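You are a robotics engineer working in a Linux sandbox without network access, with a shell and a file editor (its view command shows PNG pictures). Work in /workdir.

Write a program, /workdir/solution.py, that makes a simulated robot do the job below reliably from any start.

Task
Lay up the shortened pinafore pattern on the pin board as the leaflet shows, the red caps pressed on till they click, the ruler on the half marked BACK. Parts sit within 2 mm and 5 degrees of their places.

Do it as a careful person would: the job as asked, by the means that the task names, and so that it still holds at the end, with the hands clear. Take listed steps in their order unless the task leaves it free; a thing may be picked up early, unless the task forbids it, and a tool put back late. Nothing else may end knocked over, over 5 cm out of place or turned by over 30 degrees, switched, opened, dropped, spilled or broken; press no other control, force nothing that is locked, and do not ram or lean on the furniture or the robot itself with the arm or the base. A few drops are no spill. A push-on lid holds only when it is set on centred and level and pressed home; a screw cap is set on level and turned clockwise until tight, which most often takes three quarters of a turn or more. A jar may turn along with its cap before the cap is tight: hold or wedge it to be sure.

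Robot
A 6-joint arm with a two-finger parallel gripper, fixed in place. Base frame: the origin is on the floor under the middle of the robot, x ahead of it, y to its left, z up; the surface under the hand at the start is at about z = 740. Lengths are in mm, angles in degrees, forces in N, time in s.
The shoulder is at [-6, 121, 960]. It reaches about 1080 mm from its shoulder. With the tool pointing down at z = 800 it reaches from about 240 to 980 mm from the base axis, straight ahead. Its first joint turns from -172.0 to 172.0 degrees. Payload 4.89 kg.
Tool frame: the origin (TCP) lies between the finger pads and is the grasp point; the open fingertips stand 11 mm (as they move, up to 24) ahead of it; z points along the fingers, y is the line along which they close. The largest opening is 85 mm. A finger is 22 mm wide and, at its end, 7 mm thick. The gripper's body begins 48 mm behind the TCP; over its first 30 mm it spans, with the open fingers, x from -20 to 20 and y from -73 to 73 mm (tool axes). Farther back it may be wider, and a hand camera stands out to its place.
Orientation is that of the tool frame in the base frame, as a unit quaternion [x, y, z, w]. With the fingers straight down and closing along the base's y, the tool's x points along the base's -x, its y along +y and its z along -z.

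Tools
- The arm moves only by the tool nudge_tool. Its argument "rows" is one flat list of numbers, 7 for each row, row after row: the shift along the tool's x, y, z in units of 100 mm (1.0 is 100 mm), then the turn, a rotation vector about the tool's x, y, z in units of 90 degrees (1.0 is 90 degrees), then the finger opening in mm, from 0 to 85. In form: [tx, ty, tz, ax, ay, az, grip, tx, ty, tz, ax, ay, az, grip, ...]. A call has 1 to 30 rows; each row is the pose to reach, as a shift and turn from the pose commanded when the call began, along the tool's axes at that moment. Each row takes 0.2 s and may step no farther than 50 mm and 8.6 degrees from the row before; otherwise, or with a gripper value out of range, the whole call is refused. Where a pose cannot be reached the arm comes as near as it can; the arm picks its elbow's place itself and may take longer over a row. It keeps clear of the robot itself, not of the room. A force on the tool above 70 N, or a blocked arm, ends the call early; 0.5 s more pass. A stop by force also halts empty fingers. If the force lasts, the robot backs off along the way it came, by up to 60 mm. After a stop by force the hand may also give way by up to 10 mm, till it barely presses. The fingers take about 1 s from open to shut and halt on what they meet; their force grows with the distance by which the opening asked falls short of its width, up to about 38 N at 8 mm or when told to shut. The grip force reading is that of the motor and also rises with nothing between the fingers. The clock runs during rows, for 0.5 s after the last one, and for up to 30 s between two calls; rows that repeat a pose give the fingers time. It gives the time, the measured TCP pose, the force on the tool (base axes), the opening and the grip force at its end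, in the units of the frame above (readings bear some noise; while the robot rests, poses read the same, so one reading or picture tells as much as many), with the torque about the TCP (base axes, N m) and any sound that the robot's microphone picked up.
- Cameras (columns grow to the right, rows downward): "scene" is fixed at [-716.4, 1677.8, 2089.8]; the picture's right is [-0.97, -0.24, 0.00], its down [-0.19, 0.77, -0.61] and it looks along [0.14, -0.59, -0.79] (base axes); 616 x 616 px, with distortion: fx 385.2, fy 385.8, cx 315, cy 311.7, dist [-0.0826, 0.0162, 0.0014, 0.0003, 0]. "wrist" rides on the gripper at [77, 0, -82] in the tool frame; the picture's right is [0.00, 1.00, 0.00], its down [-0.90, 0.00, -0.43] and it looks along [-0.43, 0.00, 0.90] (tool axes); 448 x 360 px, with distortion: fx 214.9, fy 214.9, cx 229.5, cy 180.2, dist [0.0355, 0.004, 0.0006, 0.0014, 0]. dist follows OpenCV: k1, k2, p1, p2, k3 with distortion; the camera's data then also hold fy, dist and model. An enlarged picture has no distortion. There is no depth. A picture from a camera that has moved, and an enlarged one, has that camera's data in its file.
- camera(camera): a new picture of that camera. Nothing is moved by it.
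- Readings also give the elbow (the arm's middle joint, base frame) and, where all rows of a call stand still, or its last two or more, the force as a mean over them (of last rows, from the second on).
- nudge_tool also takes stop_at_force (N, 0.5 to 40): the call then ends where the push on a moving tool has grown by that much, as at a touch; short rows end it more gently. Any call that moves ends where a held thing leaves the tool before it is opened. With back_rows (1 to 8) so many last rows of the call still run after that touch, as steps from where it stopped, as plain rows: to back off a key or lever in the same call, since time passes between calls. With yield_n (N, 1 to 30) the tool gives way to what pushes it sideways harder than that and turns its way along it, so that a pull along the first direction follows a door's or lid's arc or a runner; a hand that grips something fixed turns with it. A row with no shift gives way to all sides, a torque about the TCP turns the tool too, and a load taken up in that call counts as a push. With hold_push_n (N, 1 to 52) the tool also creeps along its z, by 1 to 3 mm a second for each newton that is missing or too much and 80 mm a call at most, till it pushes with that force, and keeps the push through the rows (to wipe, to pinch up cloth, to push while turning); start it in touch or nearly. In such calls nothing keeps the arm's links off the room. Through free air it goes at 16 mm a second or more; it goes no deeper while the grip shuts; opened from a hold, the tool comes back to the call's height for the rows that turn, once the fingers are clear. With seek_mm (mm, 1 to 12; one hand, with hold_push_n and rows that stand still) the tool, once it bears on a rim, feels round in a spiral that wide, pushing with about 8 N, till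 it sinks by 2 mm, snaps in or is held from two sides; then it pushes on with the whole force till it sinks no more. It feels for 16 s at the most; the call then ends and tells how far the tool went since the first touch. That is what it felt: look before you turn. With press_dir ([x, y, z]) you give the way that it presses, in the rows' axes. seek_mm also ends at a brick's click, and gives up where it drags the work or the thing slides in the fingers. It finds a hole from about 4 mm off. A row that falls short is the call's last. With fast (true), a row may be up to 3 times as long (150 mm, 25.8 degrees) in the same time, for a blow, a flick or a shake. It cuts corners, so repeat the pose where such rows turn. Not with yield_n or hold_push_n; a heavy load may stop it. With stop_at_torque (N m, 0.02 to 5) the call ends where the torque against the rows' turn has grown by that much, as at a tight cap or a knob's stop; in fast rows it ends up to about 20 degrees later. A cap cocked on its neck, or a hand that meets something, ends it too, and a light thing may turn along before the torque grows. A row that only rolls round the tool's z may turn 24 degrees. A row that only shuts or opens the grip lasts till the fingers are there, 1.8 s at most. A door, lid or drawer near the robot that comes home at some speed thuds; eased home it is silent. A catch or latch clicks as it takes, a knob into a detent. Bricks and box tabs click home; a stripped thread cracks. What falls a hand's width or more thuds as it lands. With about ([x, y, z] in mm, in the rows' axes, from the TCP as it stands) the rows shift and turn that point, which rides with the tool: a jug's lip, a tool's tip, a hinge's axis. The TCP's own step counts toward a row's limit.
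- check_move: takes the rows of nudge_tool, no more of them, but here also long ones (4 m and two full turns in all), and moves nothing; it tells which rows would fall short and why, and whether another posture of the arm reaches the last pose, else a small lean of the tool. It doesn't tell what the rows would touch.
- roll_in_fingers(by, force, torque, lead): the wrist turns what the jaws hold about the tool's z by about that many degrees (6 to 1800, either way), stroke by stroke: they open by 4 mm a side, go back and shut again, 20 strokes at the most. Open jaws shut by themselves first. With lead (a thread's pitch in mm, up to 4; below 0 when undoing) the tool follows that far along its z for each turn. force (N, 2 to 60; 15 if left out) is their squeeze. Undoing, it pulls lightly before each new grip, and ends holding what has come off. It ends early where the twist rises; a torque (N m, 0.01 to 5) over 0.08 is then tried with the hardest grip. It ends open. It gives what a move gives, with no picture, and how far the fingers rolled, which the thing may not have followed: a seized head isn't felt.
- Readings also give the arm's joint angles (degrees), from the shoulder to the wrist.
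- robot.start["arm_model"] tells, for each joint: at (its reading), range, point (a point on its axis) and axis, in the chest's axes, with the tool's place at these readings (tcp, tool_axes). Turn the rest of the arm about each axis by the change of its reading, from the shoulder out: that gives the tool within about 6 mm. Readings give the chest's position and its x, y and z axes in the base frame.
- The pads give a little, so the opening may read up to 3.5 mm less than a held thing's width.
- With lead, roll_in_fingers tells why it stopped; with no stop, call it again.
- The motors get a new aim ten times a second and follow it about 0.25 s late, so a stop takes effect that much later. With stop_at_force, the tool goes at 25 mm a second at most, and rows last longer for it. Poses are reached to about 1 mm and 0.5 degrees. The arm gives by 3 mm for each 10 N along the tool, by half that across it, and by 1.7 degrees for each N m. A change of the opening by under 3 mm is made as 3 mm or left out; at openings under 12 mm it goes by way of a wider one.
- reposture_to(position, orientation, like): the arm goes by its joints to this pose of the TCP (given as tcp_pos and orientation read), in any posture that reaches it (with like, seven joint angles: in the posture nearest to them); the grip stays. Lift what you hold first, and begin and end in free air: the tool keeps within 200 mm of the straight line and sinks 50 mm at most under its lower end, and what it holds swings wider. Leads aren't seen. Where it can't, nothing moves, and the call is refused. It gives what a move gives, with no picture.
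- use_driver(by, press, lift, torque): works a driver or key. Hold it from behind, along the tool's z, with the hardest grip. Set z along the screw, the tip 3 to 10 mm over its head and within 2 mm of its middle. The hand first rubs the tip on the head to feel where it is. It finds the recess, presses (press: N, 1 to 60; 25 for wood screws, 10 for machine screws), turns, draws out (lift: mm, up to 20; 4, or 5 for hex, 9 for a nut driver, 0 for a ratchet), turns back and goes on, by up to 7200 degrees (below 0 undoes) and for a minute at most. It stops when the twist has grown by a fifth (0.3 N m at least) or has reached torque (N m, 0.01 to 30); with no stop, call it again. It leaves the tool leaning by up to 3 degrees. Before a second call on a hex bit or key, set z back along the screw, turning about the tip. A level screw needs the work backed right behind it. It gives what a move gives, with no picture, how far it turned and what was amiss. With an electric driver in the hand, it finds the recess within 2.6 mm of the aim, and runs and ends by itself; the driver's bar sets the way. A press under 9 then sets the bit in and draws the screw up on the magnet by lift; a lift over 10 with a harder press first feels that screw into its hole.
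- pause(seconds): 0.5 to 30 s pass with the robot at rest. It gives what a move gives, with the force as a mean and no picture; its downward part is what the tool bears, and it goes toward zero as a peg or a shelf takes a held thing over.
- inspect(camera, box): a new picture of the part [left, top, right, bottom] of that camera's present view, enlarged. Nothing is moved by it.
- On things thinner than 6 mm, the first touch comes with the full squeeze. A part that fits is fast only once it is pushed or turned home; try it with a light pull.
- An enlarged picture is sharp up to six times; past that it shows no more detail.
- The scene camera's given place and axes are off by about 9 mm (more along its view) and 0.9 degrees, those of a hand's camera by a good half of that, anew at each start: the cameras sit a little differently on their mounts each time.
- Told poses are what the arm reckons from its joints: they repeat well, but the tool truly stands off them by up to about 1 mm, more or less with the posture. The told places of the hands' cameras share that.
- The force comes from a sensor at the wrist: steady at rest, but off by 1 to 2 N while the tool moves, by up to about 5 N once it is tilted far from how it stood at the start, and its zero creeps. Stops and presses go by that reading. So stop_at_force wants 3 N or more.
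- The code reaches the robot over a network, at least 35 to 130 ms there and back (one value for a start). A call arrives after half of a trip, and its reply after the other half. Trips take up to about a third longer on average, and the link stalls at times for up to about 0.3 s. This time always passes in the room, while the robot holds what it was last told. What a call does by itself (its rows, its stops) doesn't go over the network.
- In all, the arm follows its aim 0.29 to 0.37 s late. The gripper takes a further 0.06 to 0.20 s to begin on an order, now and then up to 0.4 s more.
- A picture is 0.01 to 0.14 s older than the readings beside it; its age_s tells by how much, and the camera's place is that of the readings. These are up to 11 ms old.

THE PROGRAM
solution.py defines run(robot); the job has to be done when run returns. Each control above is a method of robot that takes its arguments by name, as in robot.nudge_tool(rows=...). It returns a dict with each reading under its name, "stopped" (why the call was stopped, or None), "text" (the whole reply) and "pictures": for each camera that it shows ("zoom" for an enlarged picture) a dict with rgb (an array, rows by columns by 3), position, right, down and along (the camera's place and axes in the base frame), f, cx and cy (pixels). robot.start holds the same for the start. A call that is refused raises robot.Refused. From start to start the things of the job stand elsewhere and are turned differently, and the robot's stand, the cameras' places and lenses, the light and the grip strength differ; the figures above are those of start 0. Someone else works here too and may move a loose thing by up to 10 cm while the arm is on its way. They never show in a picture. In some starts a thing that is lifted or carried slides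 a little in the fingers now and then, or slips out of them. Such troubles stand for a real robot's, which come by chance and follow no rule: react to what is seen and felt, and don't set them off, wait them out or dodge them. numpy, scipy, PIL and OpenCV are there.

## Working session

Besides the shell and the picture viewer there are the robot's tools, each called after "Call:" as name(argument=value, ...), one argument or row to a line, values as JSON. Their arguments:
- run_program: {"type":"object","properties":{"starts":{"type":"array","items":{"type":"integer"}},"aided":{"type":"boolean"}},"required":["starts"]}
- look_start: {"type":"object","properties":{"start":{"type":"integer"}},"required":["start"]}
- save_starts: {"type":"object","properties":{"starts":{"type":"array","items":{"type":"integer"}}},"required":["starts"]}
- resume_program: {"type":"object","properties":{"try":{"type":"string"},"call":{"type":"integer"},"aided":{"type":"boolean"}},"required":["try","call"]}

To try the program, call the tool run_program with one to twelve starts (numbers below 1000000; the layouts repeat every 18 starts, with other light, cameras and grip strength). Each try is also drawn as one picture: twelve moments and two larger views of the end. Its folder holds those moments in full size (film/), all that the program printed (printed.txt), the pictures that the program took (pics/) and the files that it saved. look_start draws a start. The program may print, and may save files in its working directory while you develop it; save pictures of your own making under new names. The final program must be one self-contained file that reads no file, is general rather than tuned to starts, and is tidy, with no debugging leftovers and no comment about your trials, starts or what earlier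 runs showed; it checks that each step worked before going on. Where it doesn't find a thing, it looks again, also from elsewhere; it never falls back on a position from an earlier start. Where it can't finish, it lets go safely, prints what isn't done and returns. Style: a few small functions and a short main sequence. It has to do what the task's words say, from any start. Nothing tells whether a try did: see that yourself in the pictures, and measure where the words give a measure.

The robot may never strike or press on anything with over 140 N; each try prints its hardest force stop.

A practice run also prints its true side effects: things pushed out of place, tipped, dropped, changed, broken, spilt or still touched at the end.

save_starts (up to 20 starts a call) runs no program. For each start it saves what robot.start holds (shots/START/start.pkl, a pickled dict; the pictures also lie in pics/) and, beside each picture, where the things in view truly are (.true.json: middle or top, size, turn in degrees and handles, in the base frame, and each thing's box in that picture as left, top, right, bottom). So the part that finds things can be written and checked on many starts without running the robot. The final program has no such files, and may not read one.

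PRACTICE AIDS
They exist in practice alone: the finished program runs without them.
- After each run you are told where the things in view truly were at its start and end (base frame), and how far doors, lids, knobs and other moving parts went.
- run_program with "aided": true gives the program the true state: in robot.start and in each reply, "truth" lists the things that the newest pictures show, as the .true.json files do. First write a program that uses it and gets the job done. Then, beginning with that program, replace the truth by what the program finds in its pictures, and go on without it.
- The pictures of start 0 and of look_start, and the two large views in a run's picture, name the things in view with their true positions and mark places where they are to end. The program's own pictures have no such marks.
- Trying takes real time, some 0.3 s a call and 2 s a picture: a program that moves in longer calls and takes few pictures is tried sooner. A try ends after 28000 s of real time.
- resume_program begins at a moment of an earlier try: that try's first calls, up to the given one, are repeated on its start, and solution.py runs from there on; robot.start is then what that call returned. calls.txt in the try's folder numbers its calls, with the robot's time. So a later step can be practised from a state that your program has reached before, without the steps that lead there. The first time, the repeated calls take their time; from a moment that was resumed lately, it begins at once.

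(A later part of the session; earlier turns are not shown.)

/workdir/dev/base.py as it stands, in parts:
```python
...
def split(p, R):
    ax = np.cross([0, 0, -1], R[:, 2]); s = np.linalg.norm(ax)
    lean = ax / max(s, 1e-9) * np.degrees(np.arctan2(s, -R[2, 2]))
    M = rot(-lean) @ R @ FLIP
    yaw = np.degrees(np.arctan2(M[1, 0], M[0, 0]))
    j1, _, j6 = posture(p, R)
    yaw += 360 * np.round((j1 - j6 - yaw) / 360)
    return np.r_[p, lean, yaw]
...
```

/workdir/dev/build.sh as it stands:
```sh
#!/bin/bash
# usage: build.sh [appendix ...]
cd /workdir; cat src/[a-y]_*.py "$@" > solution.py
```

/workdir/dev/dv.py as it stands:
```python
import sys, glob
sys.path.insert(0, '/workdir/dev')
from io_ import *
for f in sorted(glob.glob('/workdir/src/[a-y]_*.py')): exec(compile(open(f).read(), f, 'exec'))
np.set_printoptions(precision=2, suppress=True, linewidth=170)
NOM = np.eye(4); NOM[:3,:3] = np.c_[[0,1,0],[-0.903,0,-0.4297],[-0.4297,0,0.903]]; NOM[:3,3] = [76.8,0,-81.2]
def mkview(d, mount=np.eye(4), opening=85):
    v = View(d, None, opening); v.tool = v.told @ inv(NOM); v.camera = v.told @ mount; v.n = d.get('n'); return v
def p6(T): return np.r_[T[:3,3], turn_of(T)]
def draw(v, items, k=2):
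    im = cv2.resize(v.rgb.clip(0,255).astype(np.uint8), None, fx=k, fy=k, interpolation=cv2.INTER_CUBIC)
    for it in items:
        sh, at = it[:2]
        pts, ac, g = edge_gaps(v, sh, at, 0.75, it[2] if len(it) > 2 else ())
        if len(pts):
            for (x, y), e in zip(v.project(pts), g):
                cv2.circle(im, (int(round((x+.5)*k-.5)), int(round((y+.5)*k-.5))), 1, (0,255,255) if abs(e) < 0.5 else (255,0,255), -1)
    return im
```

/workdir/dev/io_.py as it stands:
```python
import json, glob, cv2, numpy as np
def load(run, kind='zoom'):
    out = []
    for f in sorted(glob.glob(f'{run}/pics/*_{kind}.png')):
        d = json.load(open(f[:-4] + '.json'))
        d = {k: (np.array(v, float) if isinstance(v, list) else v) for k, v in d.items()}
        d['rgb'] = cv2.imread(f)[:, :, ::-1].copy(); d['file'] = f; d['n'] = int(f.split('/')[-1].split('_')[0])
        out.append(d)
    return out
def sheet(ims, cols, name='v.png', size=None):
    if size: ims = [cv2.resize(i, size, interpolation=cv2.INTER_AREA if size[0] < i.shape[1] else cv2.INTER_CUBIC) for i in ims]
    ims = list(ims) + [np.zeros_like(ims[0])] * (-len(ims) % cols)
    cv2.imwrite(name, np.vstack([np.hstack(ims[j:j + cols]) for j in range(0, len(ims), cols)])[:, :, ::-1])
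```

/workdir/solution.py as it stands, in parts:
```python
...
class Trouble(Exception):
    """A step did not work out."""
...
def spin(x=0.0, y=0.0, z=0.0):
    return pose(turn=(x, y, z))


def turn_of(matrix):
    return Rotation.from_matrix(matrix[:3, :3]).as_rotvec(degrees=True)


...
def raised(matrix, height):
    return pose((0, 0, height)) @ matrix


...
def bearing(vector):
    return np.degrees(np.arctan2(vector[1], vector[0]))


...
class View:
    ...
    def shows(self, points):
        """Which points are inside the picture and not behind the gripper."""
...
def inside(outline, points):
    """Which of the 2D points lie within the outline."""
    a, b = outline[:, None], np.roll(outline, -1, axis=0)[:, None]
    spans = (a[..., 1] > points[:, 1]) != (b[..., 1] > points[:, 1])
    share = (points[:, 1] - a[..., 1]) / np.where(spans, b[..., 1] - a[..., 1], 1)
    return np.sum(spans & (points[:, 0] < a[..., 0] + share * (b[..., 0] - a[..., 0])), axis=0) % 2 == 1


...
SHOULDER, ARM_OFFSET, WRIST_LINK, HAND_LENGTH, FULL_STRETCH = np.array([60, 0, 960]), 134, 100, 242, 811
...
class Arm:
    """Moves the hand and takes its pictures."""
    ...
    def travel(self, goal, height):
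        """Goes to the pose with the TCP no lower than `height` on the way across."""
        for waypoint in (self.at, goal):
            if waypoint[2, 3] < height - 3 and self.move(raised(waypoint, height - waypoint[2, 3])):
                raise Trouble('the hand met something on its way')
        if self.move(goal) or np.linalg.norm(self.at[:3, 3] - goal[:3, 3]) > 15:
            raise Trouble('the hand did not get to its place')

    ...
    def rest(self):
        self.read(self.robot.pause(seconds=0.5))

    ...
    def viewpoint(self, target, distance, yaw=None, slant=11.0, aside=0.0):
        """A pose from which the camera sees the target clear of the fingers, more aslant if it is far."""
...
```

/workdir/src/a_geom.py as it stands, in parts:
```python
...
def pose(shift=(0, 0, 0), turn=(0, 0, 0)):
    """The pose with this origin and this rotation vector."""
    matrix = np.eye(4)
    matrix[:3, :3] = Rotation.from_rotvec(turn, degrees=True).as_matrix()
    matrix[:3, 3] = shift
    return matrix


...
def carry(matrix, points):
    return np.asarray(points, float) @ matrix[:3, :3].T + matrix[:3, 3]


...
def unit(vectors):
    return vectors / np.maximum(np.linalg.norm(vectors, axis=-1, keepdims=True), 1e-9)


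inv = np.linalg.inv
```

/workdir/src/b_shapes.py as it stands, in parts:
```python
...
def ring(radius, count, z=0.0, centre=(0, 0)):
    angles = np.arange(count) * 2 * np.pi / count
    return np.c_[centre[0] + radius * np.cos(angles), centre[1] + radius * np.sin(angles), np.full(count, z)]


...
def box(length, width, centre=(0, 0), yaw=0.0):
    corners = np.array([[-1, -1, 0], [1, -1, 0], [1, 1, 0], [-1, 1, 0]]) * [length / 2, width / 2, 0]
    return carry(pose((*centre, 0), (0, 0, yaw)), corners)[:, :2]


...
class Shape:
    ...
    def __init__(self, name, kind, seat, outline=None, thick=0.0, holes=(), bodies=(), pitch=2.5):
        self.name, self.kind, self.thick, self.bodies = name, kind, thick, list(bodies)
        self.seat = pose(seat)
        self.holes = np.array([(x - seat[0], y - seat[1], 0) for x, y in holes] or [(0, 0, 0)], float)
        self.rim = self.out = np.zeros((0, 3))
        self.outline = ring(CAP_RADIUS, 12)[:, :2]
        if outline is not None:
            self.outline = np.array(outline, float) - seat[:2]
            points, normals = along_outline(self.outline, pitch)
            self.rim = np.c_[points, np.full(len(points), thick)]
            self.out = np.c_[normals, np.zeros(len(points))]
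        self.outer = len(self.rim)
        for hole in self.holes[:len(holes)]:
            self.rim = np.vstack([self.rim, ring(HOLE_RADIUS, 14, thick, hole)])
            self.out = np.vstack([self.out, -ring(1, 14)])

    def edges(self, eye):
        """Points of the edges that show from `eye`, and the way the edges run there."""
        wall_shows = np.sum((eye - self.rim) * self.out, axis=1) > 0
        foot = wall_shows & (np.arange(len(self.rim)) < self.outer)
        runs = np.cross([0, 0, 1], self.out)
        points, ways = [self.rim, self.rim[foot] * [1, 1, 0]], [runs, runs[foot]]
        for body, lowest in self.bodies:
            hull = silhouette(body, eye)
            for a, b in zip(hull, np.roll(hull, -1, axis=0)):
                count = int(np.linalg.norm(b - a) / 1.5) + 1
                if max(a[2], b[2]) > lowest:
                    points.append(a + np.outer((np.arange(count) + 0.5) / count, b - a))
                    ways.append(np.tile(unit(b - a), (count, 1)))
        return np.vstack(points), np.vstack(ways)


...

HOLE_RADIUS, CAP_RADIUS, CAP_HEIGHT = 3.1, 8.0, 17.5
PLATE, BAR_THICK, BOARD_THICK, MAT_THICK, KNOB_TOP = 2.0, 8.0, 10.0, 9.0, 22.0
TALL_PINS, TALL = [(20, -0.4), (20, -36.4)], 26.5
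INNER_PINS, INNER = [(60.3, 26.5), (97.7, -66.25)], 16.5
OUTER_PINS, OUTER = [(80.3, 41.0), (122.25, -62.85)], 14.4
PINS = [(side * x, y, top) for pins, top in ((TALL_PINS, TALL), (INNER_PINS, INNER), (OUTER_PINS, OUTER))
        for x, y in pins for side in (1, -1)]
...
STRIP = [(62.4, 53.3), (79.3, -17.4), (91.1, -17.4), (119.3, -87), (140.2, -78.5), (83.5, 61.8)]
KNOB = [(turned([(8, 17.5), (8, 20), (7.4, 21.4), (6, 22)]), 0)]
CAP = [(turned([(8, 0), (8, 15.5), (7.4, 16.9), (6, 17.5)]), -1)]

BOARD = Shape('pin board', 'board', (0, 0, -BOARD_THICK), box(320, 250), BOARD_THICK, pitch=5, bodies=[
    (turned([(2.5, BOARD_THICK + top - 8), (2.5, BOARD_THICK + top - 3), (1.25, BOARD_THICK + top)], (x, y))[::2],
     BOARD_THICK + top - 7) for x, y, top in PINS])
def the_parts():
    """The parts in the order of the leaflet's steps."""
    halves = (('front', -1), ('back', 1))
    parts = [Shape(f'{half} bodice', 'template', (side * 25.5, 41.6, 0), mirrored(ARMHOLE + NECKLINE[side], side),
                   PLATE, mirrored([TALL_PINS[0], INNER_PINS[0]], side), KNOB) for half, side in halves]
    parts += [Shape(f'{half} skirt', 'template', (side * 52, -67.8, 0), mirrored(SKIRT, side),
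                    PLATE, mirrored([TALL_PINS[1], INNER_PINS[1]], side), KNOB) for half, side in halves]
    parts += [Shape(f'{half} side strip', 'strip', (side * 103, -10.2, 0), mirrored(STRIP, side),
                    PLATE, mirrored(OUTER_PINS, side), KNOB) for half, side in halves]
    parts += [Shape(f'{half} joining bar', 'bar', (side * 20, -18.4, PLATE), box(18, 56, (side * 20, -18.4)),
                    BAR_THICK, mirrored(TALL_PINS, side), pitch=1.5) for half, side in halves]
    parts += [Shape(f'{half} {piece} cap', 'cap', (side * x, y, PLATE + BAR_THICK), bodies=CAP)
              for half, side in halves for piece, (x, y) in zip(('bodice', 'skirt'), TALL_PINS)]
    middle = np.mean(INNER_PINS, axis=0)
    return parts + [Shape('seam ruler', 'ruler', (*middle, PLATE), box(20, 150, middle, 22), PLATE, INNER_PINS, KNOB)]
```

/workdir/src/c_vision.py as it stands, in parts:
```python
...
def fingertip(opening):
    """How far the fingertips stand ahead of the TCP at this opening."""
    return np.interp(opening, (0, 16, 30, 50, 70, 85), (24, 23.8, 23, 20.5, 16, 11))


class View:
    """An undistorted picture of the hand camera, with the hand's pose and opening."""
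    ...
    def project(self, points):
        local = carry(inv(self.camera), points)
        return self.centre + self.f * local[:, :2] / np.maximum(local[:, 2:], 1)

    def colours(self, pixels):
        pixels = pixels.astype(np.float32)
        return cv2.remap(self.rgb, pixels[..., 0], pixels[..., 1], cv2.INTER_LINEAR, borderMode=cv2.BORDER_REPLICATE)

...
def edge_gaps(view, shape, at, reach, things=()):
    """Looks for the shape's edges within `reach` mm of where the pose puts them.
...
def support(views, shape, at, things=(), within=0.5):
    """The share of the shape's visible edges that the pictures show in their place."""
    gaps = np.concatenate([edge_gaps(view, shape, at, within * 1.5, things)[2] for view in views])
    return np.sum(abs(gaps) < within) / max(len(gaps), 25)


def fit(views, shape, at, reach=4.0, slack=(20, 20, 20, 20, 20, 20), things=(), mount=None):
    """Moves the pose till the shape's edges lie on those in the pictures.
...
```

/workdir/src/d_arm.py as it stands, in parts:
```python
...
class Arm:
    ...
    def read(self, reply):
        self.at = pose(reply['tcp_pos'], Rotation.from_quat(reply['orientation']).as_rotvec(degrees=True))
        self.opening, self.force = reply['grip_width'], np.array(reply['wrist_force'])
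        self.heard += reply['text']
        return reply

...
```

View /workdir/v.png

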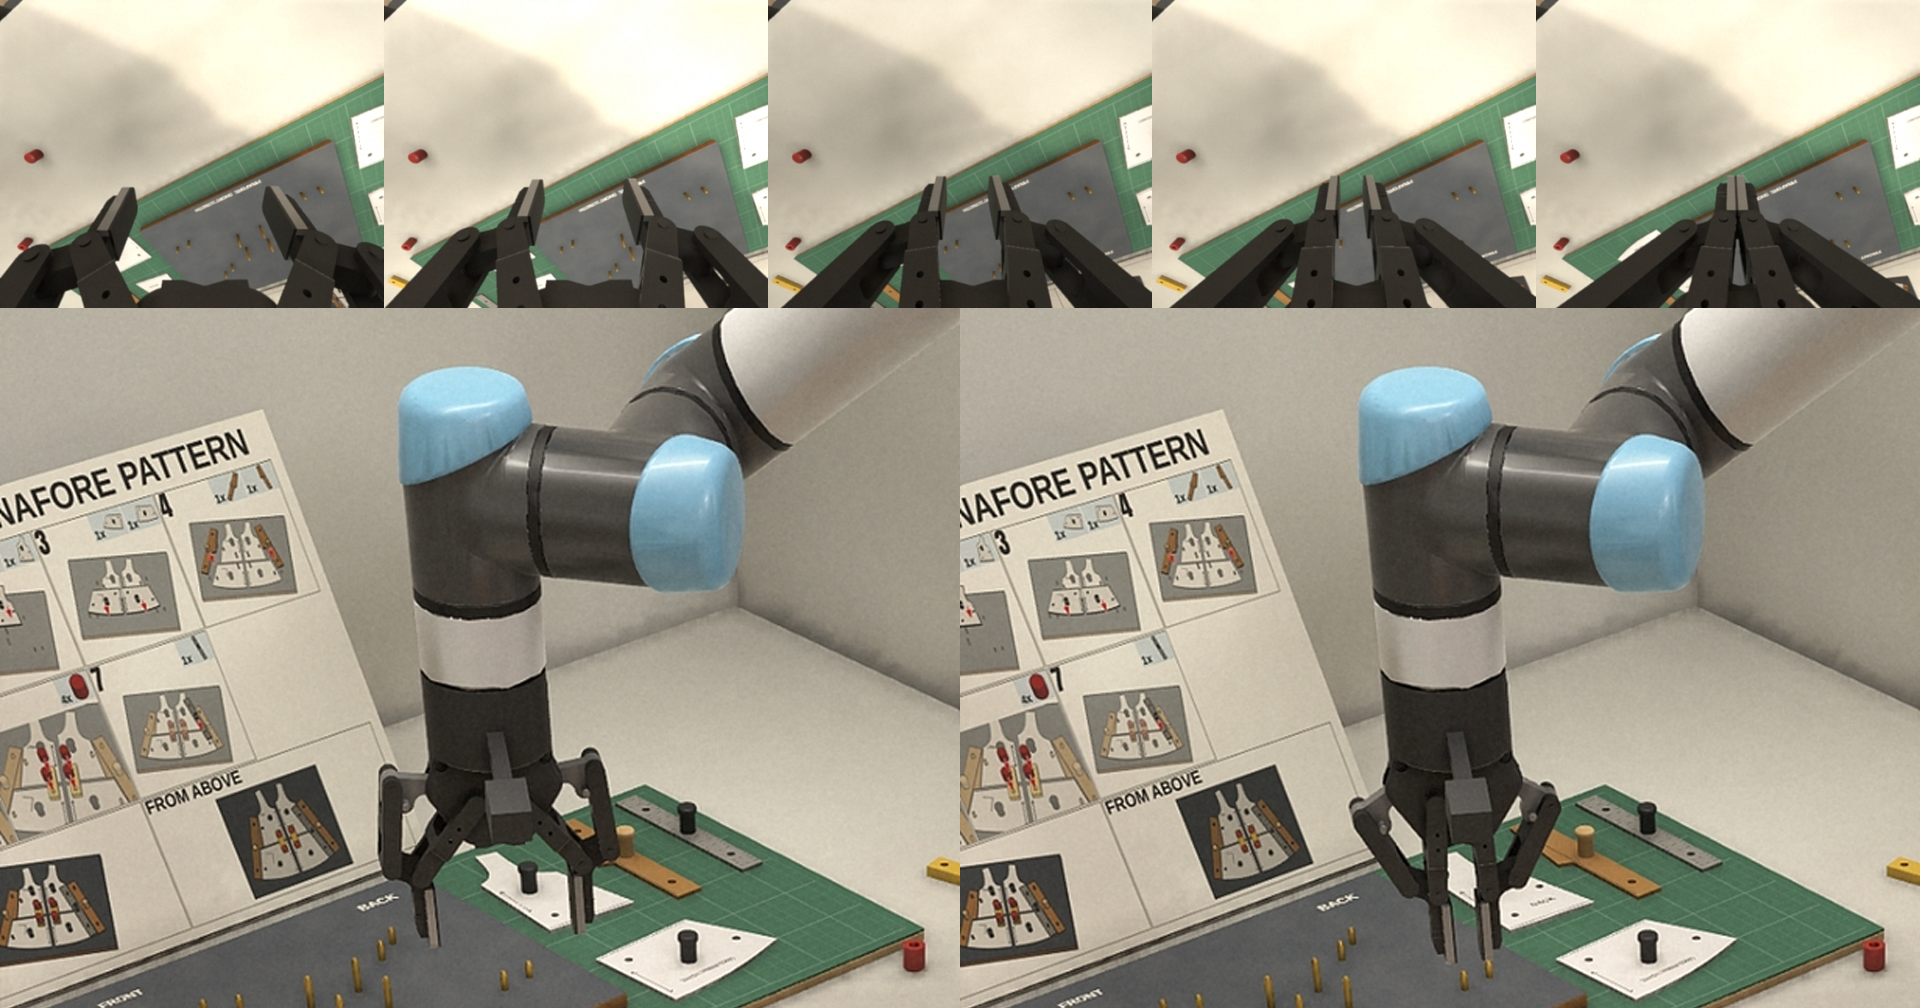

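```bash
cd /workdir; cat >> dev/dv.py <<'EOF'
import pickle
def unpick(d):
    v = View.__new__(View); v.__dict__.update(d); v.rgb = v.rgb.astype(np.float32); return v
def lin(V, shape, at, f, names, reach=1.2, free=True):
    A=[];b=[]
    for v in V:
        p, ac, g = edge_gaps(v, shape, at, reach); ok=np.isfinite(g)
        if not ok.any(): continue
        l = carry(inv(at), p[ok]); n = ac[ok] @ at[:3,:3]
        cols=[np.sum(x*n,1) for x in f(l)]
        A.append(np.c_[np.array(cols).T, n, np.cross(l,n)/50] if free else np.array(cols).T); b.append(g[ok])
    A=np.vstack(A); b=np.concatenate(b); w=np.ones(len(b))
    for i in range(10):
        x=np.linalg.lstsq(np.vstack([A*w[:,None],np.eye(A.shape[1])*1.0]),np.r_[b*w,np.zeros(A.shape[1])],rcond=None)[0]; w=1/np.hypot(0.15,A@x-b)
    print('   ',{k:round(float(v),2) for k,v in zip(names,x)}, 'mad', np.median(abs(A@x-b)).round(3), len(b))
EOF
cat > dev/t2.py <<'EOF'
exec(open('/workdir/dev/dv.py').read())
D={k:[unpick(d) for d in v] for k,v in pickle.load(open('runs/010_start16/views.pkl','rb')).items()}
m = pose((-3.29,1,-9.74),(-.04,-.01,.1))
V = D['board']+[mkview(d, m) for d in load('runs/008_start16')[:35]]
for v in V: v.camera=v.told@m
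B = pose((645,410,749),(0,0,-89.75))
B = fit(V, BOARD, B, 2); print(p6(B), support(V, BOARD, B))
def f(l):
    rim = (abs(l[:,0])>159)|(abs(l[:,1])>124); top = rim&(l[:,2]>5)
    P=np.array(PINS); j=np.argmin(np.linalg.norm(l[:,None,:2]-P[None,:,:2],axis=2),1); rad=np.c_[unit(l[:,:2]-P[j,:2]),np.zeros(len(l))]
    tip=~rim&(l[:,2]>P[j,2]+BOARD_THICK-.5); sh=~rim&(l[:,2]<P[j,2]+BOARD_THICK-2.9)
    e=np.eye(3)
    return [rim[:,None]*e[0], rim[:,None]*e[1], top[:,None]*e[2], (rim&~top)[:,None]*e[2], (abs(l[:,0])>159)[:,None]*e[0]*np.sign(l[:,:1]),(abs(l[:,1])>124)[:,None]*e[1]*np.sign(l[:,1:2]), sh[:,None]*rad, sh[:,None]*e[2]]
lin(V,BOARD,B,f,'rimx rimy topz botz halfx halfy shaftr shoulderz'.split(),2)
m2=m.copy(); B2=fit(V,BOARD,B,1.5,mount=m2); print(p6(B2),p6(m2))
parts={p.name:p for p in the_parts()}; parts['bar']=parts['back joining bar']; parts['cap']=parts['back skirt cap']
init={'back bodice':((711,178,-94),(41,47.8)),'front bodice':((711,642,-86),(-41,47.8)),'back skirt':((553,163,-87),(61.1,-61.2)),'front skirt':((553,657,-93),(-61.1,-61.2)),'back side strip':((703,104,-112+44),(101.3,-12.6)),'front side strip':((703,715,-68-44),(-101.3,-12.6))}
ims=[]
for k in list(init)+['seam ruler','bar','cap']:
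    sh=parts[k]
    if k in init:
        (x,y,yaw),c=init[k]
        if 'strip' in k: yaw=-112 if 'back' in k else -68
        at=pose((x,y,749),(0,0,yaw))@pose((sh.seat[0,3]-c[0],sh.seat[1,3]-c[1],0))
    else: at={'seam ruler':pose((705,42,749),(0,0,-112)),'bar':pose((525,-76,740),(0,0,-75)),'cap':pose((336,201,740))}[k]
    W=D[k]
    for v in W: v.camera=v.told@m
    at=fit(W,sh,at,4); print(k,p6(at),round(support(W,sh,at),2))
    def f(l):
        kn=l[:,2]>12; e=np.eye(3); rad=np.c_[unit(l[:,:2]),np.zeros(len(l))]
        d=np.linalg.norm(l[:,None,:2]-sh.holes[None,:,:2],axis=2); h=(d.min(1)<3.3)&~kn; hr=np.c_[unit(l[:,:2]-sh.holes[d.argmin(1),:2]),np.zeros(len(l))]
        o=np.zeros_like(l)
        if len(sh.rim): o=sh.out[np.linalg.norm(l[:,None,:2]-sh.rim[None,:,:2],axis=2).argmin(1)]*(~kn&~h)[:,None]
        return [kn[:,None]*e[0],kn[:,None]*e[1],(l[:,2]>20.5)[:,None]*e[2],(kn&(l[:,2]<19))[:,None]*e[2],kn[:,None]*rad,(l[:,2]<0.1)[:,None]*e[2],h[:,None]*hr,h[:,None]*e[0],h[:,None]*e[1],o]
    if k!='cap': lin(W,sh,at,f,'kx ky ktop klow kr footz holer hx hy grow'.split(),1.5)
    else: lin(W,sh,at,lambda l:[np.c_[unit(l[:,:2]),np.zeros(len(l))],(l[:,2]>16)[:,None]*np.eye(3)[2],((l[:,2]>15)&(l[:,2]<16))[:,None]*np.eye(3)[2]],['r','top','shoulder'])
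    ims.append(draw(W[0],[(sh,at)]))
sheet([ims[i] for i in (0,2,4,6,7,8)],3,size=(672,537))
EOF
python3 dev/t2.py
```

```text
[644.82 409.68 749.27  -0.25   0.39 -89.78] 0.7998037291462218
    {'rimx': 0.27, 'rimy': -0.58, 'topz': 1.72, 'botz': 1.7, 'halfx': 0.0, 'halfy': -0.23, 'shaftr': -0.09, 'shoulderz': -0.8} mad 0.208 3055
[644.9  409.68 749.15  -0.12   0.36 -89.92] [-2.97  1.58 -9.23  0.11 -0.12  0.26]
back bodice [705.22 193.14 749.54  -0.38  -0.26 -93.8 ] 0.81
    {'kx': 0.25, 'ky': 0.26, 'ktop': 1.33, 'klow': -1.9, 'kr': -0.51, 'footz': 1.98, 'holer': -0.26, 'hx': 0.08, 'hy': -0.02, 'grow': 0.22} mad 0.086 1059
front bodice [705.27 625.96 749.65  -0.24  -0.43 -85.86] 0.8
    {'kx': -0.95, 'ky': 0.57, 'ktop': -0.15, 'klow': -2.17, 'kr': -0.63, 'footz': 1.84, 'holer': -0.17, 'hx': -0.0, 'hy': -0.03, 'grow': 0.15} mad 0.125 788
back skirt [545.18 171.33 749.54  -0.03  -0.16 -86.76] 0.85
    {'kx': -1.14, 'ky': 0.1, 'ktop': -0.24, 'klow': -0.6, 'kr': -0.29, 'footz': 1.94, 'holer': -0.11, 'hx': 0.07, 'hy': -0.03, 'grow': 0.11} mad 0.114 958
front skirt [545.08 647.76 749.52   0.14   0.   -92.86] 0.83
    {'kx': 1.08, 'ky': 0.01, 'ktop': 0.51, 'klow': -1.36, 'kr': -0.6, 'footz': 2.35, 'holer': -0.16, 'hx': 0.0, 'hy': 0.02, 'grow': 0.21} mad 0.121 994
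back side strip [ 704.55  101.6   749.27    0.69    1.1  -111.76] 0.77
    {'kx': 0.22, 'ky': -0.07, 'ktop': -0.47, 'klow': -1.28, 'kr': -0.54, 'footz': 2.01, 'holer': -0.19, 'hx': -0.01, 'hy': -0.14, 'grow': 0.13} mad 0.134 1080
front side strip [704.72 717.22 749.87   1.29   0.89 -67.6 ] 0.85
    {'kx': -0.06, 'ky': 0.01, 'ktop': -0.57, 'klow': -0.31, 'kr': -0.55, 'footz': 1.92, 'holer': -0.16, 'hx': 0.0, 'hy': 0.18, 'grow': 0.2} mad 0.115 784
seam ruler [ 704.35   41.42  749.57   -0.12   -0.15 -111.76] 0.69
    {'kx': -0.07, 'ky': 0.08, 'ktop': -0.43, 'klow': -0.47, 'kr': -0.79, 'footz': 1.98, 'holer': -0.15, 'hx': -0.03, 'hy': 0.1, 'grow': 0.06} mad 0.094 1050
bar [524.86 -76.89 739.71  -0.31  -0.17 -74.51] 0.99
    {'kx': 0.0, 'ky': 0.0, 'ktop': 0.0, 'klow': 0.0, 'kr': 0.0, 'footz': 0.2, 'holer': 0.02, 'hx': -0.02, 'hy': 0.0, 'grow': -0.06} mad 0.095 664
cap [335.44 200.8  739.33  -0.88   0.44  -0.11] 0.96
    {'r': -0.13, 'top': 0.25, 'shoulder': 0.51} mad 0.085 186
```

View /workdir/v.png

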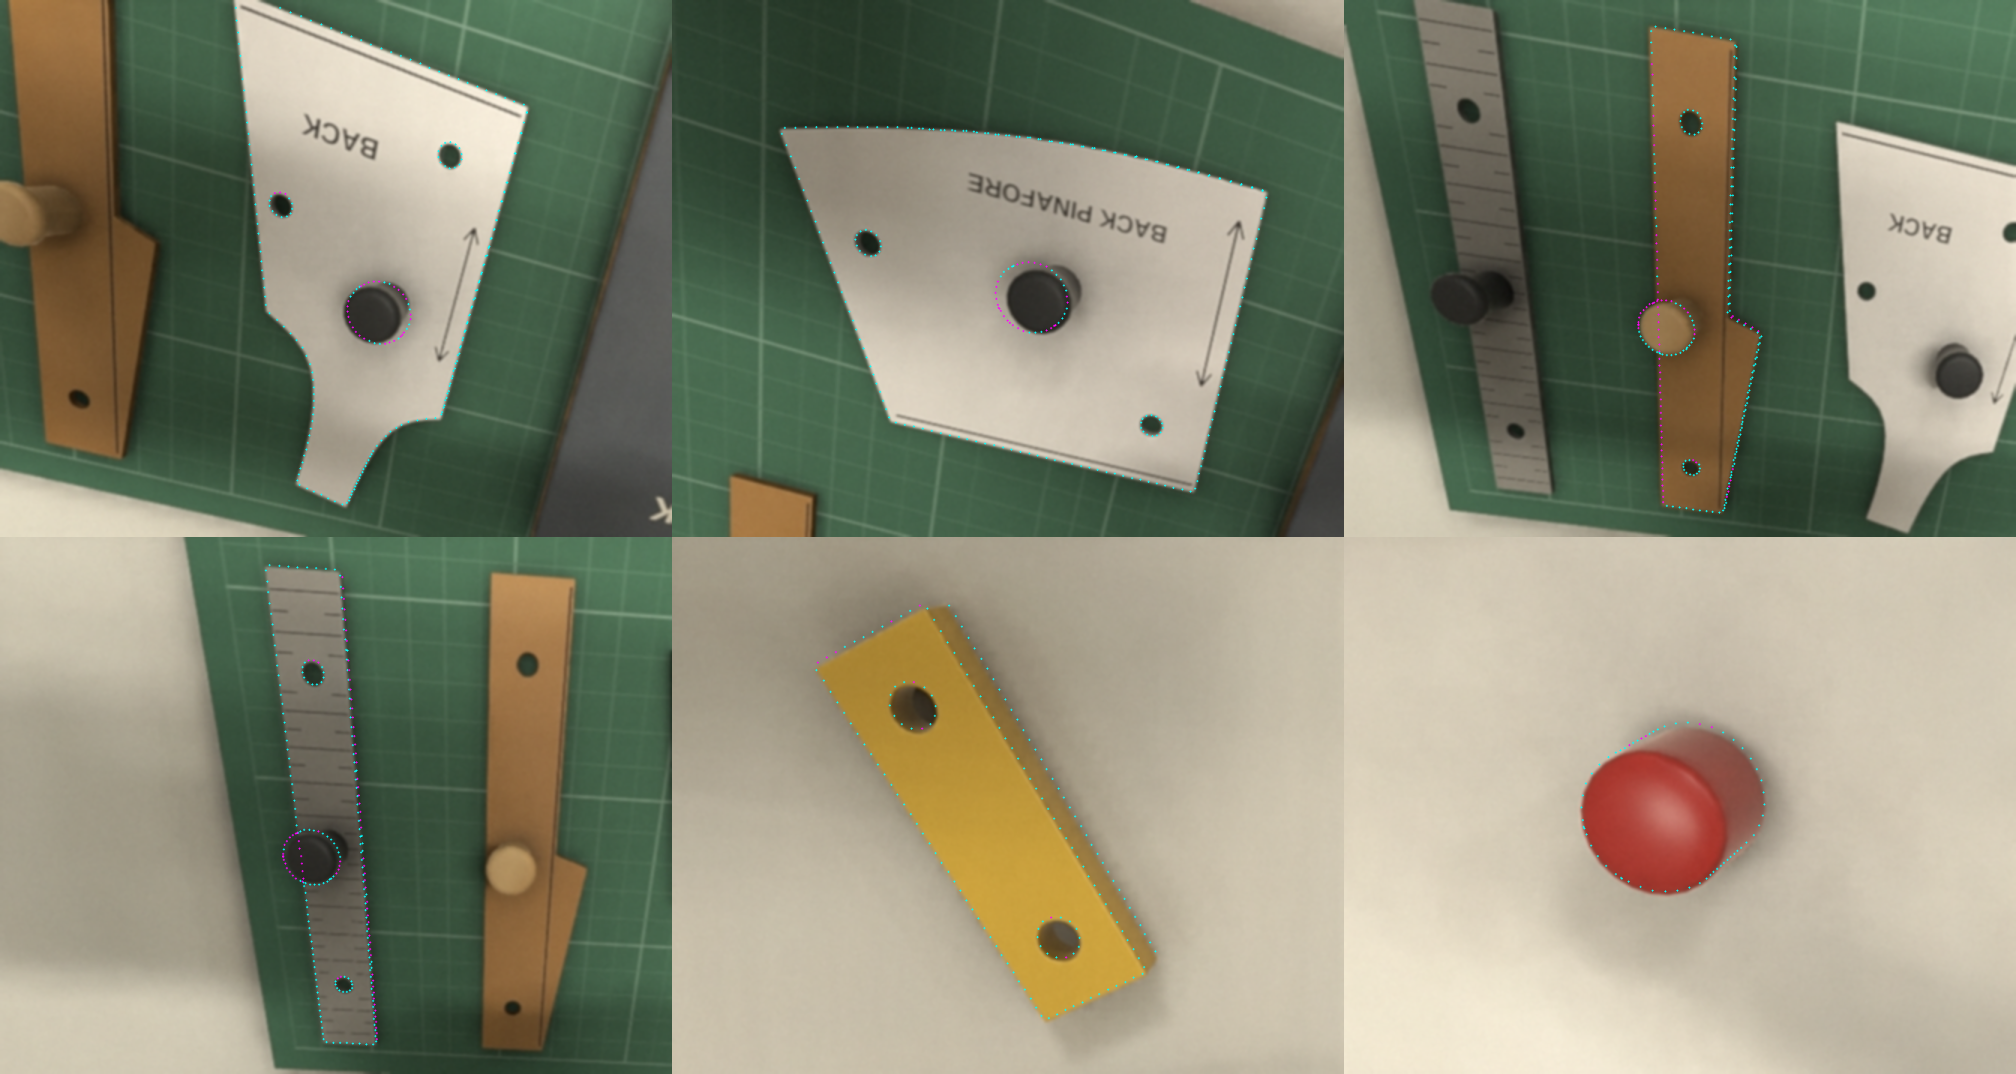

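```bash
cd /workdir; python3 - <<'EOF'
import re
s=open('src/b_shapes.py').read()
s=s.replace("foot = wall_shows & (np.arange(len(self.rim)) < self.outer)","foot = wall_shows & (np.arange(len(self.rim)) < self.outer) & (self.thick > PLATE)")
s=s.replace("HOLE_RADIUS, CAP_RADIUS, CAP_HEIGHT = 3.1,","HOLE_RADIUS, CAP_RADIUS, CAP_HEIGHT = 3.0,")
s=s.replace("= 2.0, 8.0, 10.0, 9.0, 22.0","= 2.5, 8.0, 12.0, 9.0, 22.0")
s=s.replace("[(20, -0.4), (20, -36.4)], 26.5","[(20, -0.4), (20, -36.4)], 24.5").replace("-66.25)], 16.5","-66.25)], 14.5").replace("-62.85)], 14.4","-62.85)], 12.5")
s=s.replace("[(8, 17.5), (8, 20), (7.4, 21.4), (6, 22)]","[(6, 16), (7.5, 17.8), (7.5, 20.2), (6.9, 21.5), (5.5, 22)]")
s=s.replace("[(8, 0), (8, 15.5), (7.4, 16.9), (6, 17.5)]","[(7.9, 0), (7.9, 16), (7.3, 17.1), (4, 17.5)]")
s=s.replace("(side * 25.5, 41.6, 0)","(side * 26, 42, 0)").replace("(side * 52, -67.8, 0)","(side * 50.8, -67.8, 0)")
s=s.replace("(2.5, BOARD_THICK + top - 8), (2.5, BOARD_THICK + top - 3),","(2.45, BOARD_THICK + top - 8), (2.45, BOARD_THICK + top - 3.5),")
open('src/b_shapes.py','w').write(s)
s=open('src/c_vision.py').read()
s=s.replace("(24, 23.8, 23, 20.5, 16, 11)","(24.2, 24.3, 23.5, 21, 16.3, 11)")
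open('src/c_vision.py','w').write(s)
EOF
sed -i 's/BOARD_THICK-2.9/BOARD_THICK-3.4/' dev/t2.py; python3 dev/t2.py
cat > dev/t3.py <<'EOF'
exec(open('/workdir/dev/dv.py').read())
L=load('runs/009_start16')
sheet([cv2.resize(L[2]['rgb'][0:200,0:250],(1000,800),interpolation=cv2.INTER_CUBIC),cv2.resize(L[3]['rgb'][100:300,240:440],(1000,800),interpolation=cv2.INTER_CUBIC)],2)
m = pose((-3.29,1,-9.74),(-.04,-.01,.1))
v=mkview(L[3],m)
# wall of the strip's wedge step: profile along z
sh={p.name:p for p in the_parts()}['back side strip']
at=fit([v],sh,pose((704.6,101.6,749),(0,0,-111.8)),2,slack=(2,2,.3,.3,.3,1)); print(p6(at))
zs=np.arange(-3,5,.25); P=carry(at,np.c_[np.full(len(zs),85-103.),np.full(len(zs),-17.4+10.2),zs])
print(np.c_[zs,v.colours(v.project(P)[None])[0]].round(1).T)
EOF
python3 dev/t3.py
```

```text
[644.88 409.63 749.24  -0.21   0.15 -89.8 ] 0.8859620944426598
    {'rimx': 0.29, 'rimy': -0.64, 'topz': 0.19, 'botz': 1.27, 'halfx': -0.16, 'halfy': -0.31, 'shaftr': -0.02, 'shoulderz': -0.87} mad 0.194 3113
[644.92 409.65 749.17  -0.14   0.2  -89.94] [-3.2   1.16 -9.38  0.01 -0.07  0.28]
back bodice [705.66 192.46 749.02   0.01   0.3  -93.78] 0.86
    {'kx': 0.95, 'ky': 0.63, 'ktop': -0.13, 'klow': -0.05, 'kr': -0.21, 'footz': -0.0, 'holer': -0.16, 'hx': 0.07, 'hy': -0.03, 'grow': 0.23} mad 0.086 864
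front bodice [705.61 626.39 748.97   0.07  -0.09 -85.87] 0.82
    {'kx': -0.98, 'ky': 0.7, 'ktop': -0.22, 'klow': 0.76, 'kr': -0.19, 'footz': -0.0, 'holer': -0.07, 'hx': -0.02, 'hy': -0.02, 'grow': 0.15} mad 0.116 650
back skirt [545.17 172.53 749.01  -0.1   -0.03 -86.73] 0.86
    {'kx': -0.72, 'ky': 0.4, 'ktop': -0.38, 'klow': 0.16, 'kr': -0.18, 'footz': -0.0, 'holer': -0.01, 'hx': 0.04, 'hy': -0.03, 'grow': 0.11} mad 0.112 851
front skirt [545.04 646.48 748.96   0.25   0.15 -92.79] 0.87
    {'kx': 0.77, 'ky': 0.42, 'ktop': -0.31, 'klow': 0.36, 'kr': -0.15, 'footz': 0.0, 'holer': -0.06, 'hx': 0.0, 'hy': 0.03, 'grow': 0.19} mad 0.117 849
back side strip [ 704.54  101.69  748.69    0.34    0.71 -111.74] 0.84
    {'kx': 0.12, 'ky': -0.15, 'ktop': -0.27, 'klow': -0.36, 'kr': -0.02, 'footz': 0.0, 'holer': -0.08, 'hx': -0.02, 'hy': -0.13, 'grow': 0.15} mad 0.14 832
front side strip [704.6  717.35 749.18   0.81   0.32 -67.76] 0.9
    {'kx': -0.05, 'ky': 0.04, 'ktop': -0.23, 'klow': -0.01, 'kr': 0.01, 'footz': -0.0, 'holer': -0.06, 'hx': 0.01, 'hy': 0.19, 'grow': 0.21} mad 0.107 611
seam ruler [ 704.48   41.45  748.91   -0.25   -0.24 -111.72] 0.95
    {'kx': -0.05, 'ky': -0.02, 'ktop': -0.09, 'klow': -0.21, 'kr': -0.3, 'footz': 0.0, 'holer': -0.05, 'hx': 0.01, 'hy': 0.03, 'grow': 0.07} mad 0.103 802
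bar [524.87 -76.89 739.72  -0.32  -0.17 -74.5 ] 0.99
    {'kx': 0.0, 'ky': 0.0, 'ktop': 0.0, 'klow': 0.0, 'kr': 0.0, 'footz': 0.21, 'holer': 0.12, 'hx': -0.02, 'hy': 0.01, 'grow': -0.06} mad 0.093 664
cap [335.58 200.87 739.14  -0.7   -0.26 -10.9 ] 0.97
    {'r': -0.04, 'top': -0.01, 'shoulder': -0.04} mad 0.097 176
[ 704.56  102.22  748.97   -0.13   -0.06 -111.81]
[[ -3.   -2.8  -2.5  -2.2  -2.   -1.8  -1.5  -1.2  -1.   -0.8  -0.5  -0.2   0.    0.2   0.5   0.8   1.    1.2   1.5   1.8   2.    2.2   2.5   2.8   3.    3.2   3.5
    3.8   4.    4.2   4.5   4.8]
 [ 62.5  63.1  62.6  62.   61.2  60.4  59.6  57.9  57.   57.4  58.1  57.9  55.5  55.8  58.3  60.8  62.7  64.4  66.5  68.3  72.4  82.7 101.  123.8 136.6 141.3 142.4
  142.7 143.6 144.3 144.6 145.2]
 [ 89.1  89.3  88.2  86.6  85.2  84.1  83.   80.2  77.1  74.8  71.9  66.4  56.8  50.2  47.6  47.2  47.4  48.   49.3  50.1  52.6  59.9  73.8  91.6 100.3 102.3 102.
  101.9 102.5 103.  103.5 104. ]
 [ 66.8  67.6  66.9  65.9  64.8  63.8  62.7  60.9  58.9  57.4  54.6  48.4  37.5  29.6  25.9  24.9  24.9  25.3  25.9  25.9  26.8  31.5  42.   55.5  60.4  60.1  58.7
   58.1  58.4  58.6  58.7  59. ]]
```

```bash
cd /workdir
python3 - <<'EOF'
s=open('src/b_shapes.py').read()
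s=s.replace("(side * 26, 42, 0)","(side * 27, 42.7, 0)").replace("(side * 50.8, -67.8, 0)","(side * 50, -67.4, 0)")
s=s.replace("box(320, 250), BOARD_THICK","box(320, 250, (0, -0.5)), BOARD_THICK")
s=s.replace("(7.5, 17.8), (7.5, 20.2), (6.9, 21.5)","(7.4, 17.8), (7.4, 20), (6.8, 21.3)")
open('src/b_shapes.py','w').write(s)
EOF
cat > src/e_search.py <<'EOF'
# ---------------------------------------------------------------- finding things

def disc(size):
    return cv2.getStructuringElement(cv2.MORPH_ELLIPSE, (int(size) | 1,) * 2)


def opened(mask, size):
    return cv2.morphologyEx(mask.astype(np.uint8), cv2.MORPH_OPEN, disc(size)) > 0


def is_red(rgb):
    return (rgb[..., 0] > 1.75 * rgb[..., 1]) & (rgb[..., 0] > rgb[..., 1] + 20) & (rgb[..., 1] < 1.55 * rgb[..., 2] + 4)


def colour_marks(rgb, cell):
    """Where a flat picture shows the mat, a dark knob, a red cap, or yellow and brown parts."""
    red, green, blue = rgb.transpose(2, 0, 1)
    around = cv2.morphologyEx(green, cv2.MORPH_CLOSE, disc(27 / cell))
    mat = (green > 1.2 * red + 2) & (green > blue)
    warm = (red > 1.55 * blue) & (green > 1.2 * blue) & (red > green)
    return {'mat': mat, 'knob': opened((green < 0.68 * around) & ~mat & ~is_red(rgb), 8 / cell),
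            'warm': opened(warm, 10 / cell), 'red': opened(is_red(rgb), 6 / cell)}


def edge_directions(rgb):
    """The edges of a picture as complex numbers of twice their angle, of length 1 where they are clear."""
    light = np.log(rgb + 25)
    slope = cv2.Sobel(light, -1, 0, 1) + 1j * cv2.Sobel(light, -1, 1, 0)
    field = np.sum(slope ** 2, axis=2) / (np.sum(abs(slope) ** 2, axis=2) + 0.12 ** 2)
    return cv2.GaussianBlur(field.real, (0, 0), 1.2) + 1j * cv2.GaussianBlur(field.imag, (0, 0), 1.2)


class Chart:
    """Pictures laid flat on the ground, as if seen from straight above."""

    def __init__(self, views, middle, half_size, ground, cell=1.0):
        self.corner, self.cell, self.ground = np.array(middle[:2]) - half_size, cell, ground
        self.cells = self.corner + cell * np.indices((2 * np.array(half_size) / cell).astype(int)).transpose(1, 2, 0)
        flat = self.cells.reshape(-1, 2)
        points, shape = np.c_[flat, ground(flat) + PLATE], self.cells.shape[:2]
        self.field, self.marks, best = np.zeros(shape, np.complex64), {}, np.zeros(shape)
        for view in views:
            rgb = view.colours(view.project(points).reshape(*shape, 2))
            seen = view.shows(points).reshape(shape)
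            rays = view.camera[:3, 3] - points
            merit = seen * (view.f * rays[:, 2] ** 2 / np.linalg.norm(rays, axis=1) ** 3).reshape(shape)
            self.field, best = np.where(merit > best, edge_directions(rgb), self.field), np.maximum(merit, best)
            for name, mask in colour_marks(rgb, cell).items():
                self.marks[name] = self.marks.get(name, False) | mask & seen

    def near(self, point, radius):
        return np.linalg.norm(self.cells - point[:2], axis=2) < radius

    def blobs(self, mask, least_area):
        """The places of the cells of each patch of the mask."""
        count, labels, stats, _ = cv2.connectedComponentsWithStats(mask.astype(np.uint8))
        return [self.cells[labels == i] for i in range(1, count) if stats[i, 4] * self.cell ** 2 >= least_area]

    def lying(self, xy, yaw=0.0):
        return pose((*xy, self.ground(np.array([xy]))[0]), (0, 0, yaw))

    def matches(self, shape, where, count=4):
        """The best (score, pose) pairs of the shape's outline, with its origin within the mask."""
        spots = 2 * np.argwhere(where[::2, ::2])
        margin = int(np.linalg.norm(shape.outline, axis=1).max() / self.cell) + 2
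        field = np.pad(self.field, margin)
        starts = (spots + margin) @ [field.shape[1], 1]
        rim, out = shape.rim[:, :2] @ [1, 1j] / self.cell, shape.out[:, :2] @ [1, 1j]
        yaws = np.arange(0, 360, 2.5)
        scores = np.zeros((len(yaws), len(spots)))
        for row, turn in zip(scores, np.exp(1j * np.radians(yaws))):
            offsets = (np.round((rim * turn).real) * field.shape[1] + np.round((rim * turn).imag)).astype(int)
            row[:] = (field.take(starts[:, None] + offsets) @ np.conj(out * turn).astype(np.complex64) ** 2).real
        found = []
        while len(spots) and len(found) < count and scores.max() > 0:
            row, spot = np.unravel_index(scores.argmax(), scores.shape)
            found.append((scores[row, spot] / len(rim), self.lying(self.cells[tuple(spots[spot])], yaws[row])))
            scores[:, np.linalg.norm(spots - spots[spot], axis=1) * self.cell < 20] = 0
        return found

    def sightings(self, shape, where):
        """The (score, pose) pairs of places where this part may lie."""
        if shape.kind == 'cap':
            return [(0.5, self.lying(cells.mean(axis=0))) for cells in self.blobs(self.marks['red'] & where, 90)]
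        mark = self.marks['warm' if shape.kind in ('strip', 'bar') else 'knob']
        return self.matches(shape, where & (cv2.dilate(mark.astype(np.uint8), disc(9)) > 0))


EOF
cat > src/f_bench.py <<'EOF'
# ---------------------------------------------------------------- the work bench

TABLE_GUESS = 740.0
PIN_POINTS = np.array(PINS) + [0, 0, BOARD_THICK]


class Bench:
    """What is known of the table: the mat, the board, the parts laid up and the loose ones."""

    def __init__(self, arm):
        self.arm, self.parts, self.laid, self.loose = arm, the_parts(), [], []
        self.table, self.mat, self.mat_outline, self.board = TABLE_GUESS, None, None, None

    def place_of(self, part):
        return self.board @ pose((0, 0, BOARD_THICK)) @ part.seat

    def on_board(self):
        return [(part, self.place_of(part)) for part in self.laid]

    def ground(self, xy):
        """The height of the table, mat or board at these places."""
        height = np.full(len(xy), self.table)
        for at, outline, top in ((self.mat, self.mat_outline, MAT_THICK),
                                 (self.board, BOARD.outline, MAT_THICK + BOARD_THICK)):
            local = (xy - at[:2, 3]) @ at[:2, :2]
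            height[np.all(abs(local) < outline.max(axis=0), axis=1)] = self.table + top
        return height

    def view_of(self, target, radius, distance, **stance):
        """A picture of what lies within `radius` of the target, or None if the arm cannot get there."""
        tool = self.arm.viewpoint(np.array(target, float), distance, **stance)
        if tool is None:
            return None
        self.arm.travel(tool, self.table + 100)
        self.arm.rest()
        return self.arm.look(target + ring(radius, 4))

    def spot_board(self, views, around):
        """The board's pose, if the pictures show it within 200 mm of that place."""
        top = self.table + MAT_THICK + BOARD_THICK - PLATE
        chart = Chart(views, around, (420, 420), lambda xy: np.full(len(xy), top), 3.0)
        for score, at in chart.matches(BOARD, chart.near(around, 200), 1):
            if score > 0.25:
                return fit(views, BOARD, raised(at, PLATE - BOARD_THICK), 10, (10, 10, 10, 0.3, 0.3, 3))
        return None

    def find_board(self):
        """Looks over the table for the green mat and the board on it."""
        for target in ((650, 300), (600, 0), (500, 600), (450, 250), (750, 250), (450, -350)):
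            view = self.view_of((*target, self.table), 600, 450)
            if view is None:
                continue
            chart = Chart([view], target, (500, 600), lambda xy: np.full(len(xy), self.table + MAT_THICK), 3.0)
            green = chart.blobs(opened(chart.marks['mat'], 3), 8000)
            self.board = self.spot_board([view], np.vstack(green).mean(axis=0)) if green else None
            if self.board is not None and self.calibrate():
                return
        raise Trouble('the pin board was not found')

    def calibrate(self):
        """Tells the board's ends apart by its pins, and fits the camera's mount to views from all round."""
        views, outward = [], bearing(self.board[:3, 3] - SHOULDER)
        for turn, slant in ((0, 11), (0, 38), (-40, 5), (-110, 20), (-40, 30), (10, -12), (55, 25), (110, 15)):
            view = self.view_of(self.board[:3, 3] + [0, 0, 20], 170, 270, yaw=outward + turn, slant=slant)
            if view is None:
                continue
            views.append(view)
            if len(views) == 1:
                ways = [fit(views, BOARD, self.board @ spin(z=half), 10, (10, 10, 10, 1, 1, 3)) for half in (0, 180)]
                self.board = max(ways, key=lambda at: support(views, BOARD, at, within=0.8))
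            else:
                self.board = fit(views, BOARD, self.board, 7, (10, 10, 10, 0.5, 0.5, 3), mount=self.arm.mount)
        if len(views) < 4 or support(views, BOARD, self.board) < 0.55:
            self.arm.mount[:] = np.eye(4)
            return False
        self.table = self.board[2, 3] - MAT_THICK
        return True

    def find_mat(self, views):
        """The mat's pose, with x pointing away from the robot, and its outline."""
        top = self.table + MAT_THICK - PLATE
        chart = Chart(views, self.board[:3, 3], (400, 650), lambda xy: np.full(len(xy), top), 2.0)
        green = np.vstack(chart.blobs(opened(chart.marks['mat'], 3), 8000))
        middle, sides, yaw = cv2.minAreaRect(green.astype(np.float32))
        yaw = (yaw + 90 * (sides[0] > sides[1]) + 90) % 180 - 90
        self.mat, self.mat_outline = pose((*middle, self.table), (0, 0, yaw)), box(*sorted(sides))

    def survey(self, slant=11.0):
        """Looks over the whole table and notes where the loose parts lie."""
        middle = self.board[:3, 3] if self.mat is None else self.mat[:3, 3]
        views = []
        for column, y in enumerate(np.arange(-450, 451, 225)):
            for x in (-290, -100, 90)[::(-1) ** column]:
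                target = np.array([middle[0] + x, middle[1] + y, self.table])
                views.append(self.view_of(target, 165, 330, slant=slant))
        self.take_stock([view for view in views if view is not None])

    def take_stock(self, views):
        if self.mat is None:
            self.find_mat(views)
        chart = Chart(views, self.mat[:3, 3] - [90, 0, 0], (340, 620), self.ground)
        local = (chart.cells - self.mat[:2, 3]) @ self.mat[:2, :2]
        where = (local[..., 0] < self.mat_outline[:, 0].max() + 15) | (abs(local[..., 1]) > 240)
        for part, at in self.on_board():
            where &= ~chart.near(at[:3, 3], 14)
        wanted = [part for part in self.parts if part not in self.laid]
        models = {part.model: part for part in wanted}
        found = [(score, part, at) for part in models.values() for score, at in chart.sightings(part, where)]
        self.loose = []
        for score, part, at in sorted(found, key=lambda item: -item[0]):
            taken = [other for other, its in self.loose if inside(other.outline, carry(inv(its), [at[:3, 3]])[:, :2])[0]]
            if score > 0.15 and (part.kind == 'cap' or not taken) and (
                    part.kind == 'cap' or sum(other.model == part.model for other, _ in self.loose) < sum(
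                    other.model == part.model for other in wanted)):
                self.loose.append((part, at))
        self.found = found


EOF
python3 - <<'EOF'
s=open('/workdir/src/b_shapes.py').read()
s=s.replace("        self.seat = pose(seat)\n","        self.seat, self.model = pose(seat), kind if kind in ('bar', 'cap') else name\n")
open('/workdir/src/b_shapes.py','w').write(s)
EOF
cat > dev/x2.py <<'EOF'
import pickle, time
def pack(v):
    d = dict(v.__dict__); d['rgb'] = v.rgb.round().astype(np.uint8); return d
def run(robot):
    arm = Arm(robot); b = Bench(arm); allv = []; truth = {}
    look = arm.look; insp = robot.inspect
    def ins(**kw):
        r = insp(**kw)
        for t in r['truth']: truth[(t['name'], tuple(t['centre']))] = t
        return r
    robot.inspect = ins
    def lk(*a):
        v = look(*a); allv.append(v); return v
    arm.look = lk
    out = {}
    try:
        b.find_board(); out['ncal'] = len(allv)
        print('board', b.board[:3,3].round(1), turn_of(b.board).round(2), 'mount', arm.mount[:3,3].round(1), turn_of(arm.mount).round(2), support(allv[1:], BOARD, b.board).round(2))
        b.take_stock = lambda views: None
        b.survey(); out['nsur'] = len(allv)
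        out['close'] = []
        for t in sorted(truth.values(), key=lambda t: t['centre'][1]):
            r = {'joining bar': 30, 'press cap': 12}.get(t['name'], 78)
            if any(k in t['name'] for k in ('template', 'strip', 'ruler', 'joining', 'press cap')) and t['centre'][2] < 800 and t['centre'][2] > 735 and (t['tilt'] > 0 or t['centre'][2] < 752 and 'cap' not in t['name'] and 'bar' not in t['name'] or np.hypot(t['centre'][0]-60, t['centre'][1]) > 960):
                vs = [b.view_of(np.array(t['centre']) - [0,0,5], r + 22, 190, aside=a) for a in (-55, 55)]
                out['close'].append((t, [pack(v) for v in vs if v is not None]))
    finally:
        out.update(views=[pack(v) for v in allv[:out.get('nsur', 99)]], truth=list(truth.values()), board=b.board, mount=arm.mount, table=b.table)
        pickle.dump(out, open('survey.pkl', 'wb'))
EOF
dev/build.sh dev/x2.py
```

```text
(no output)
```

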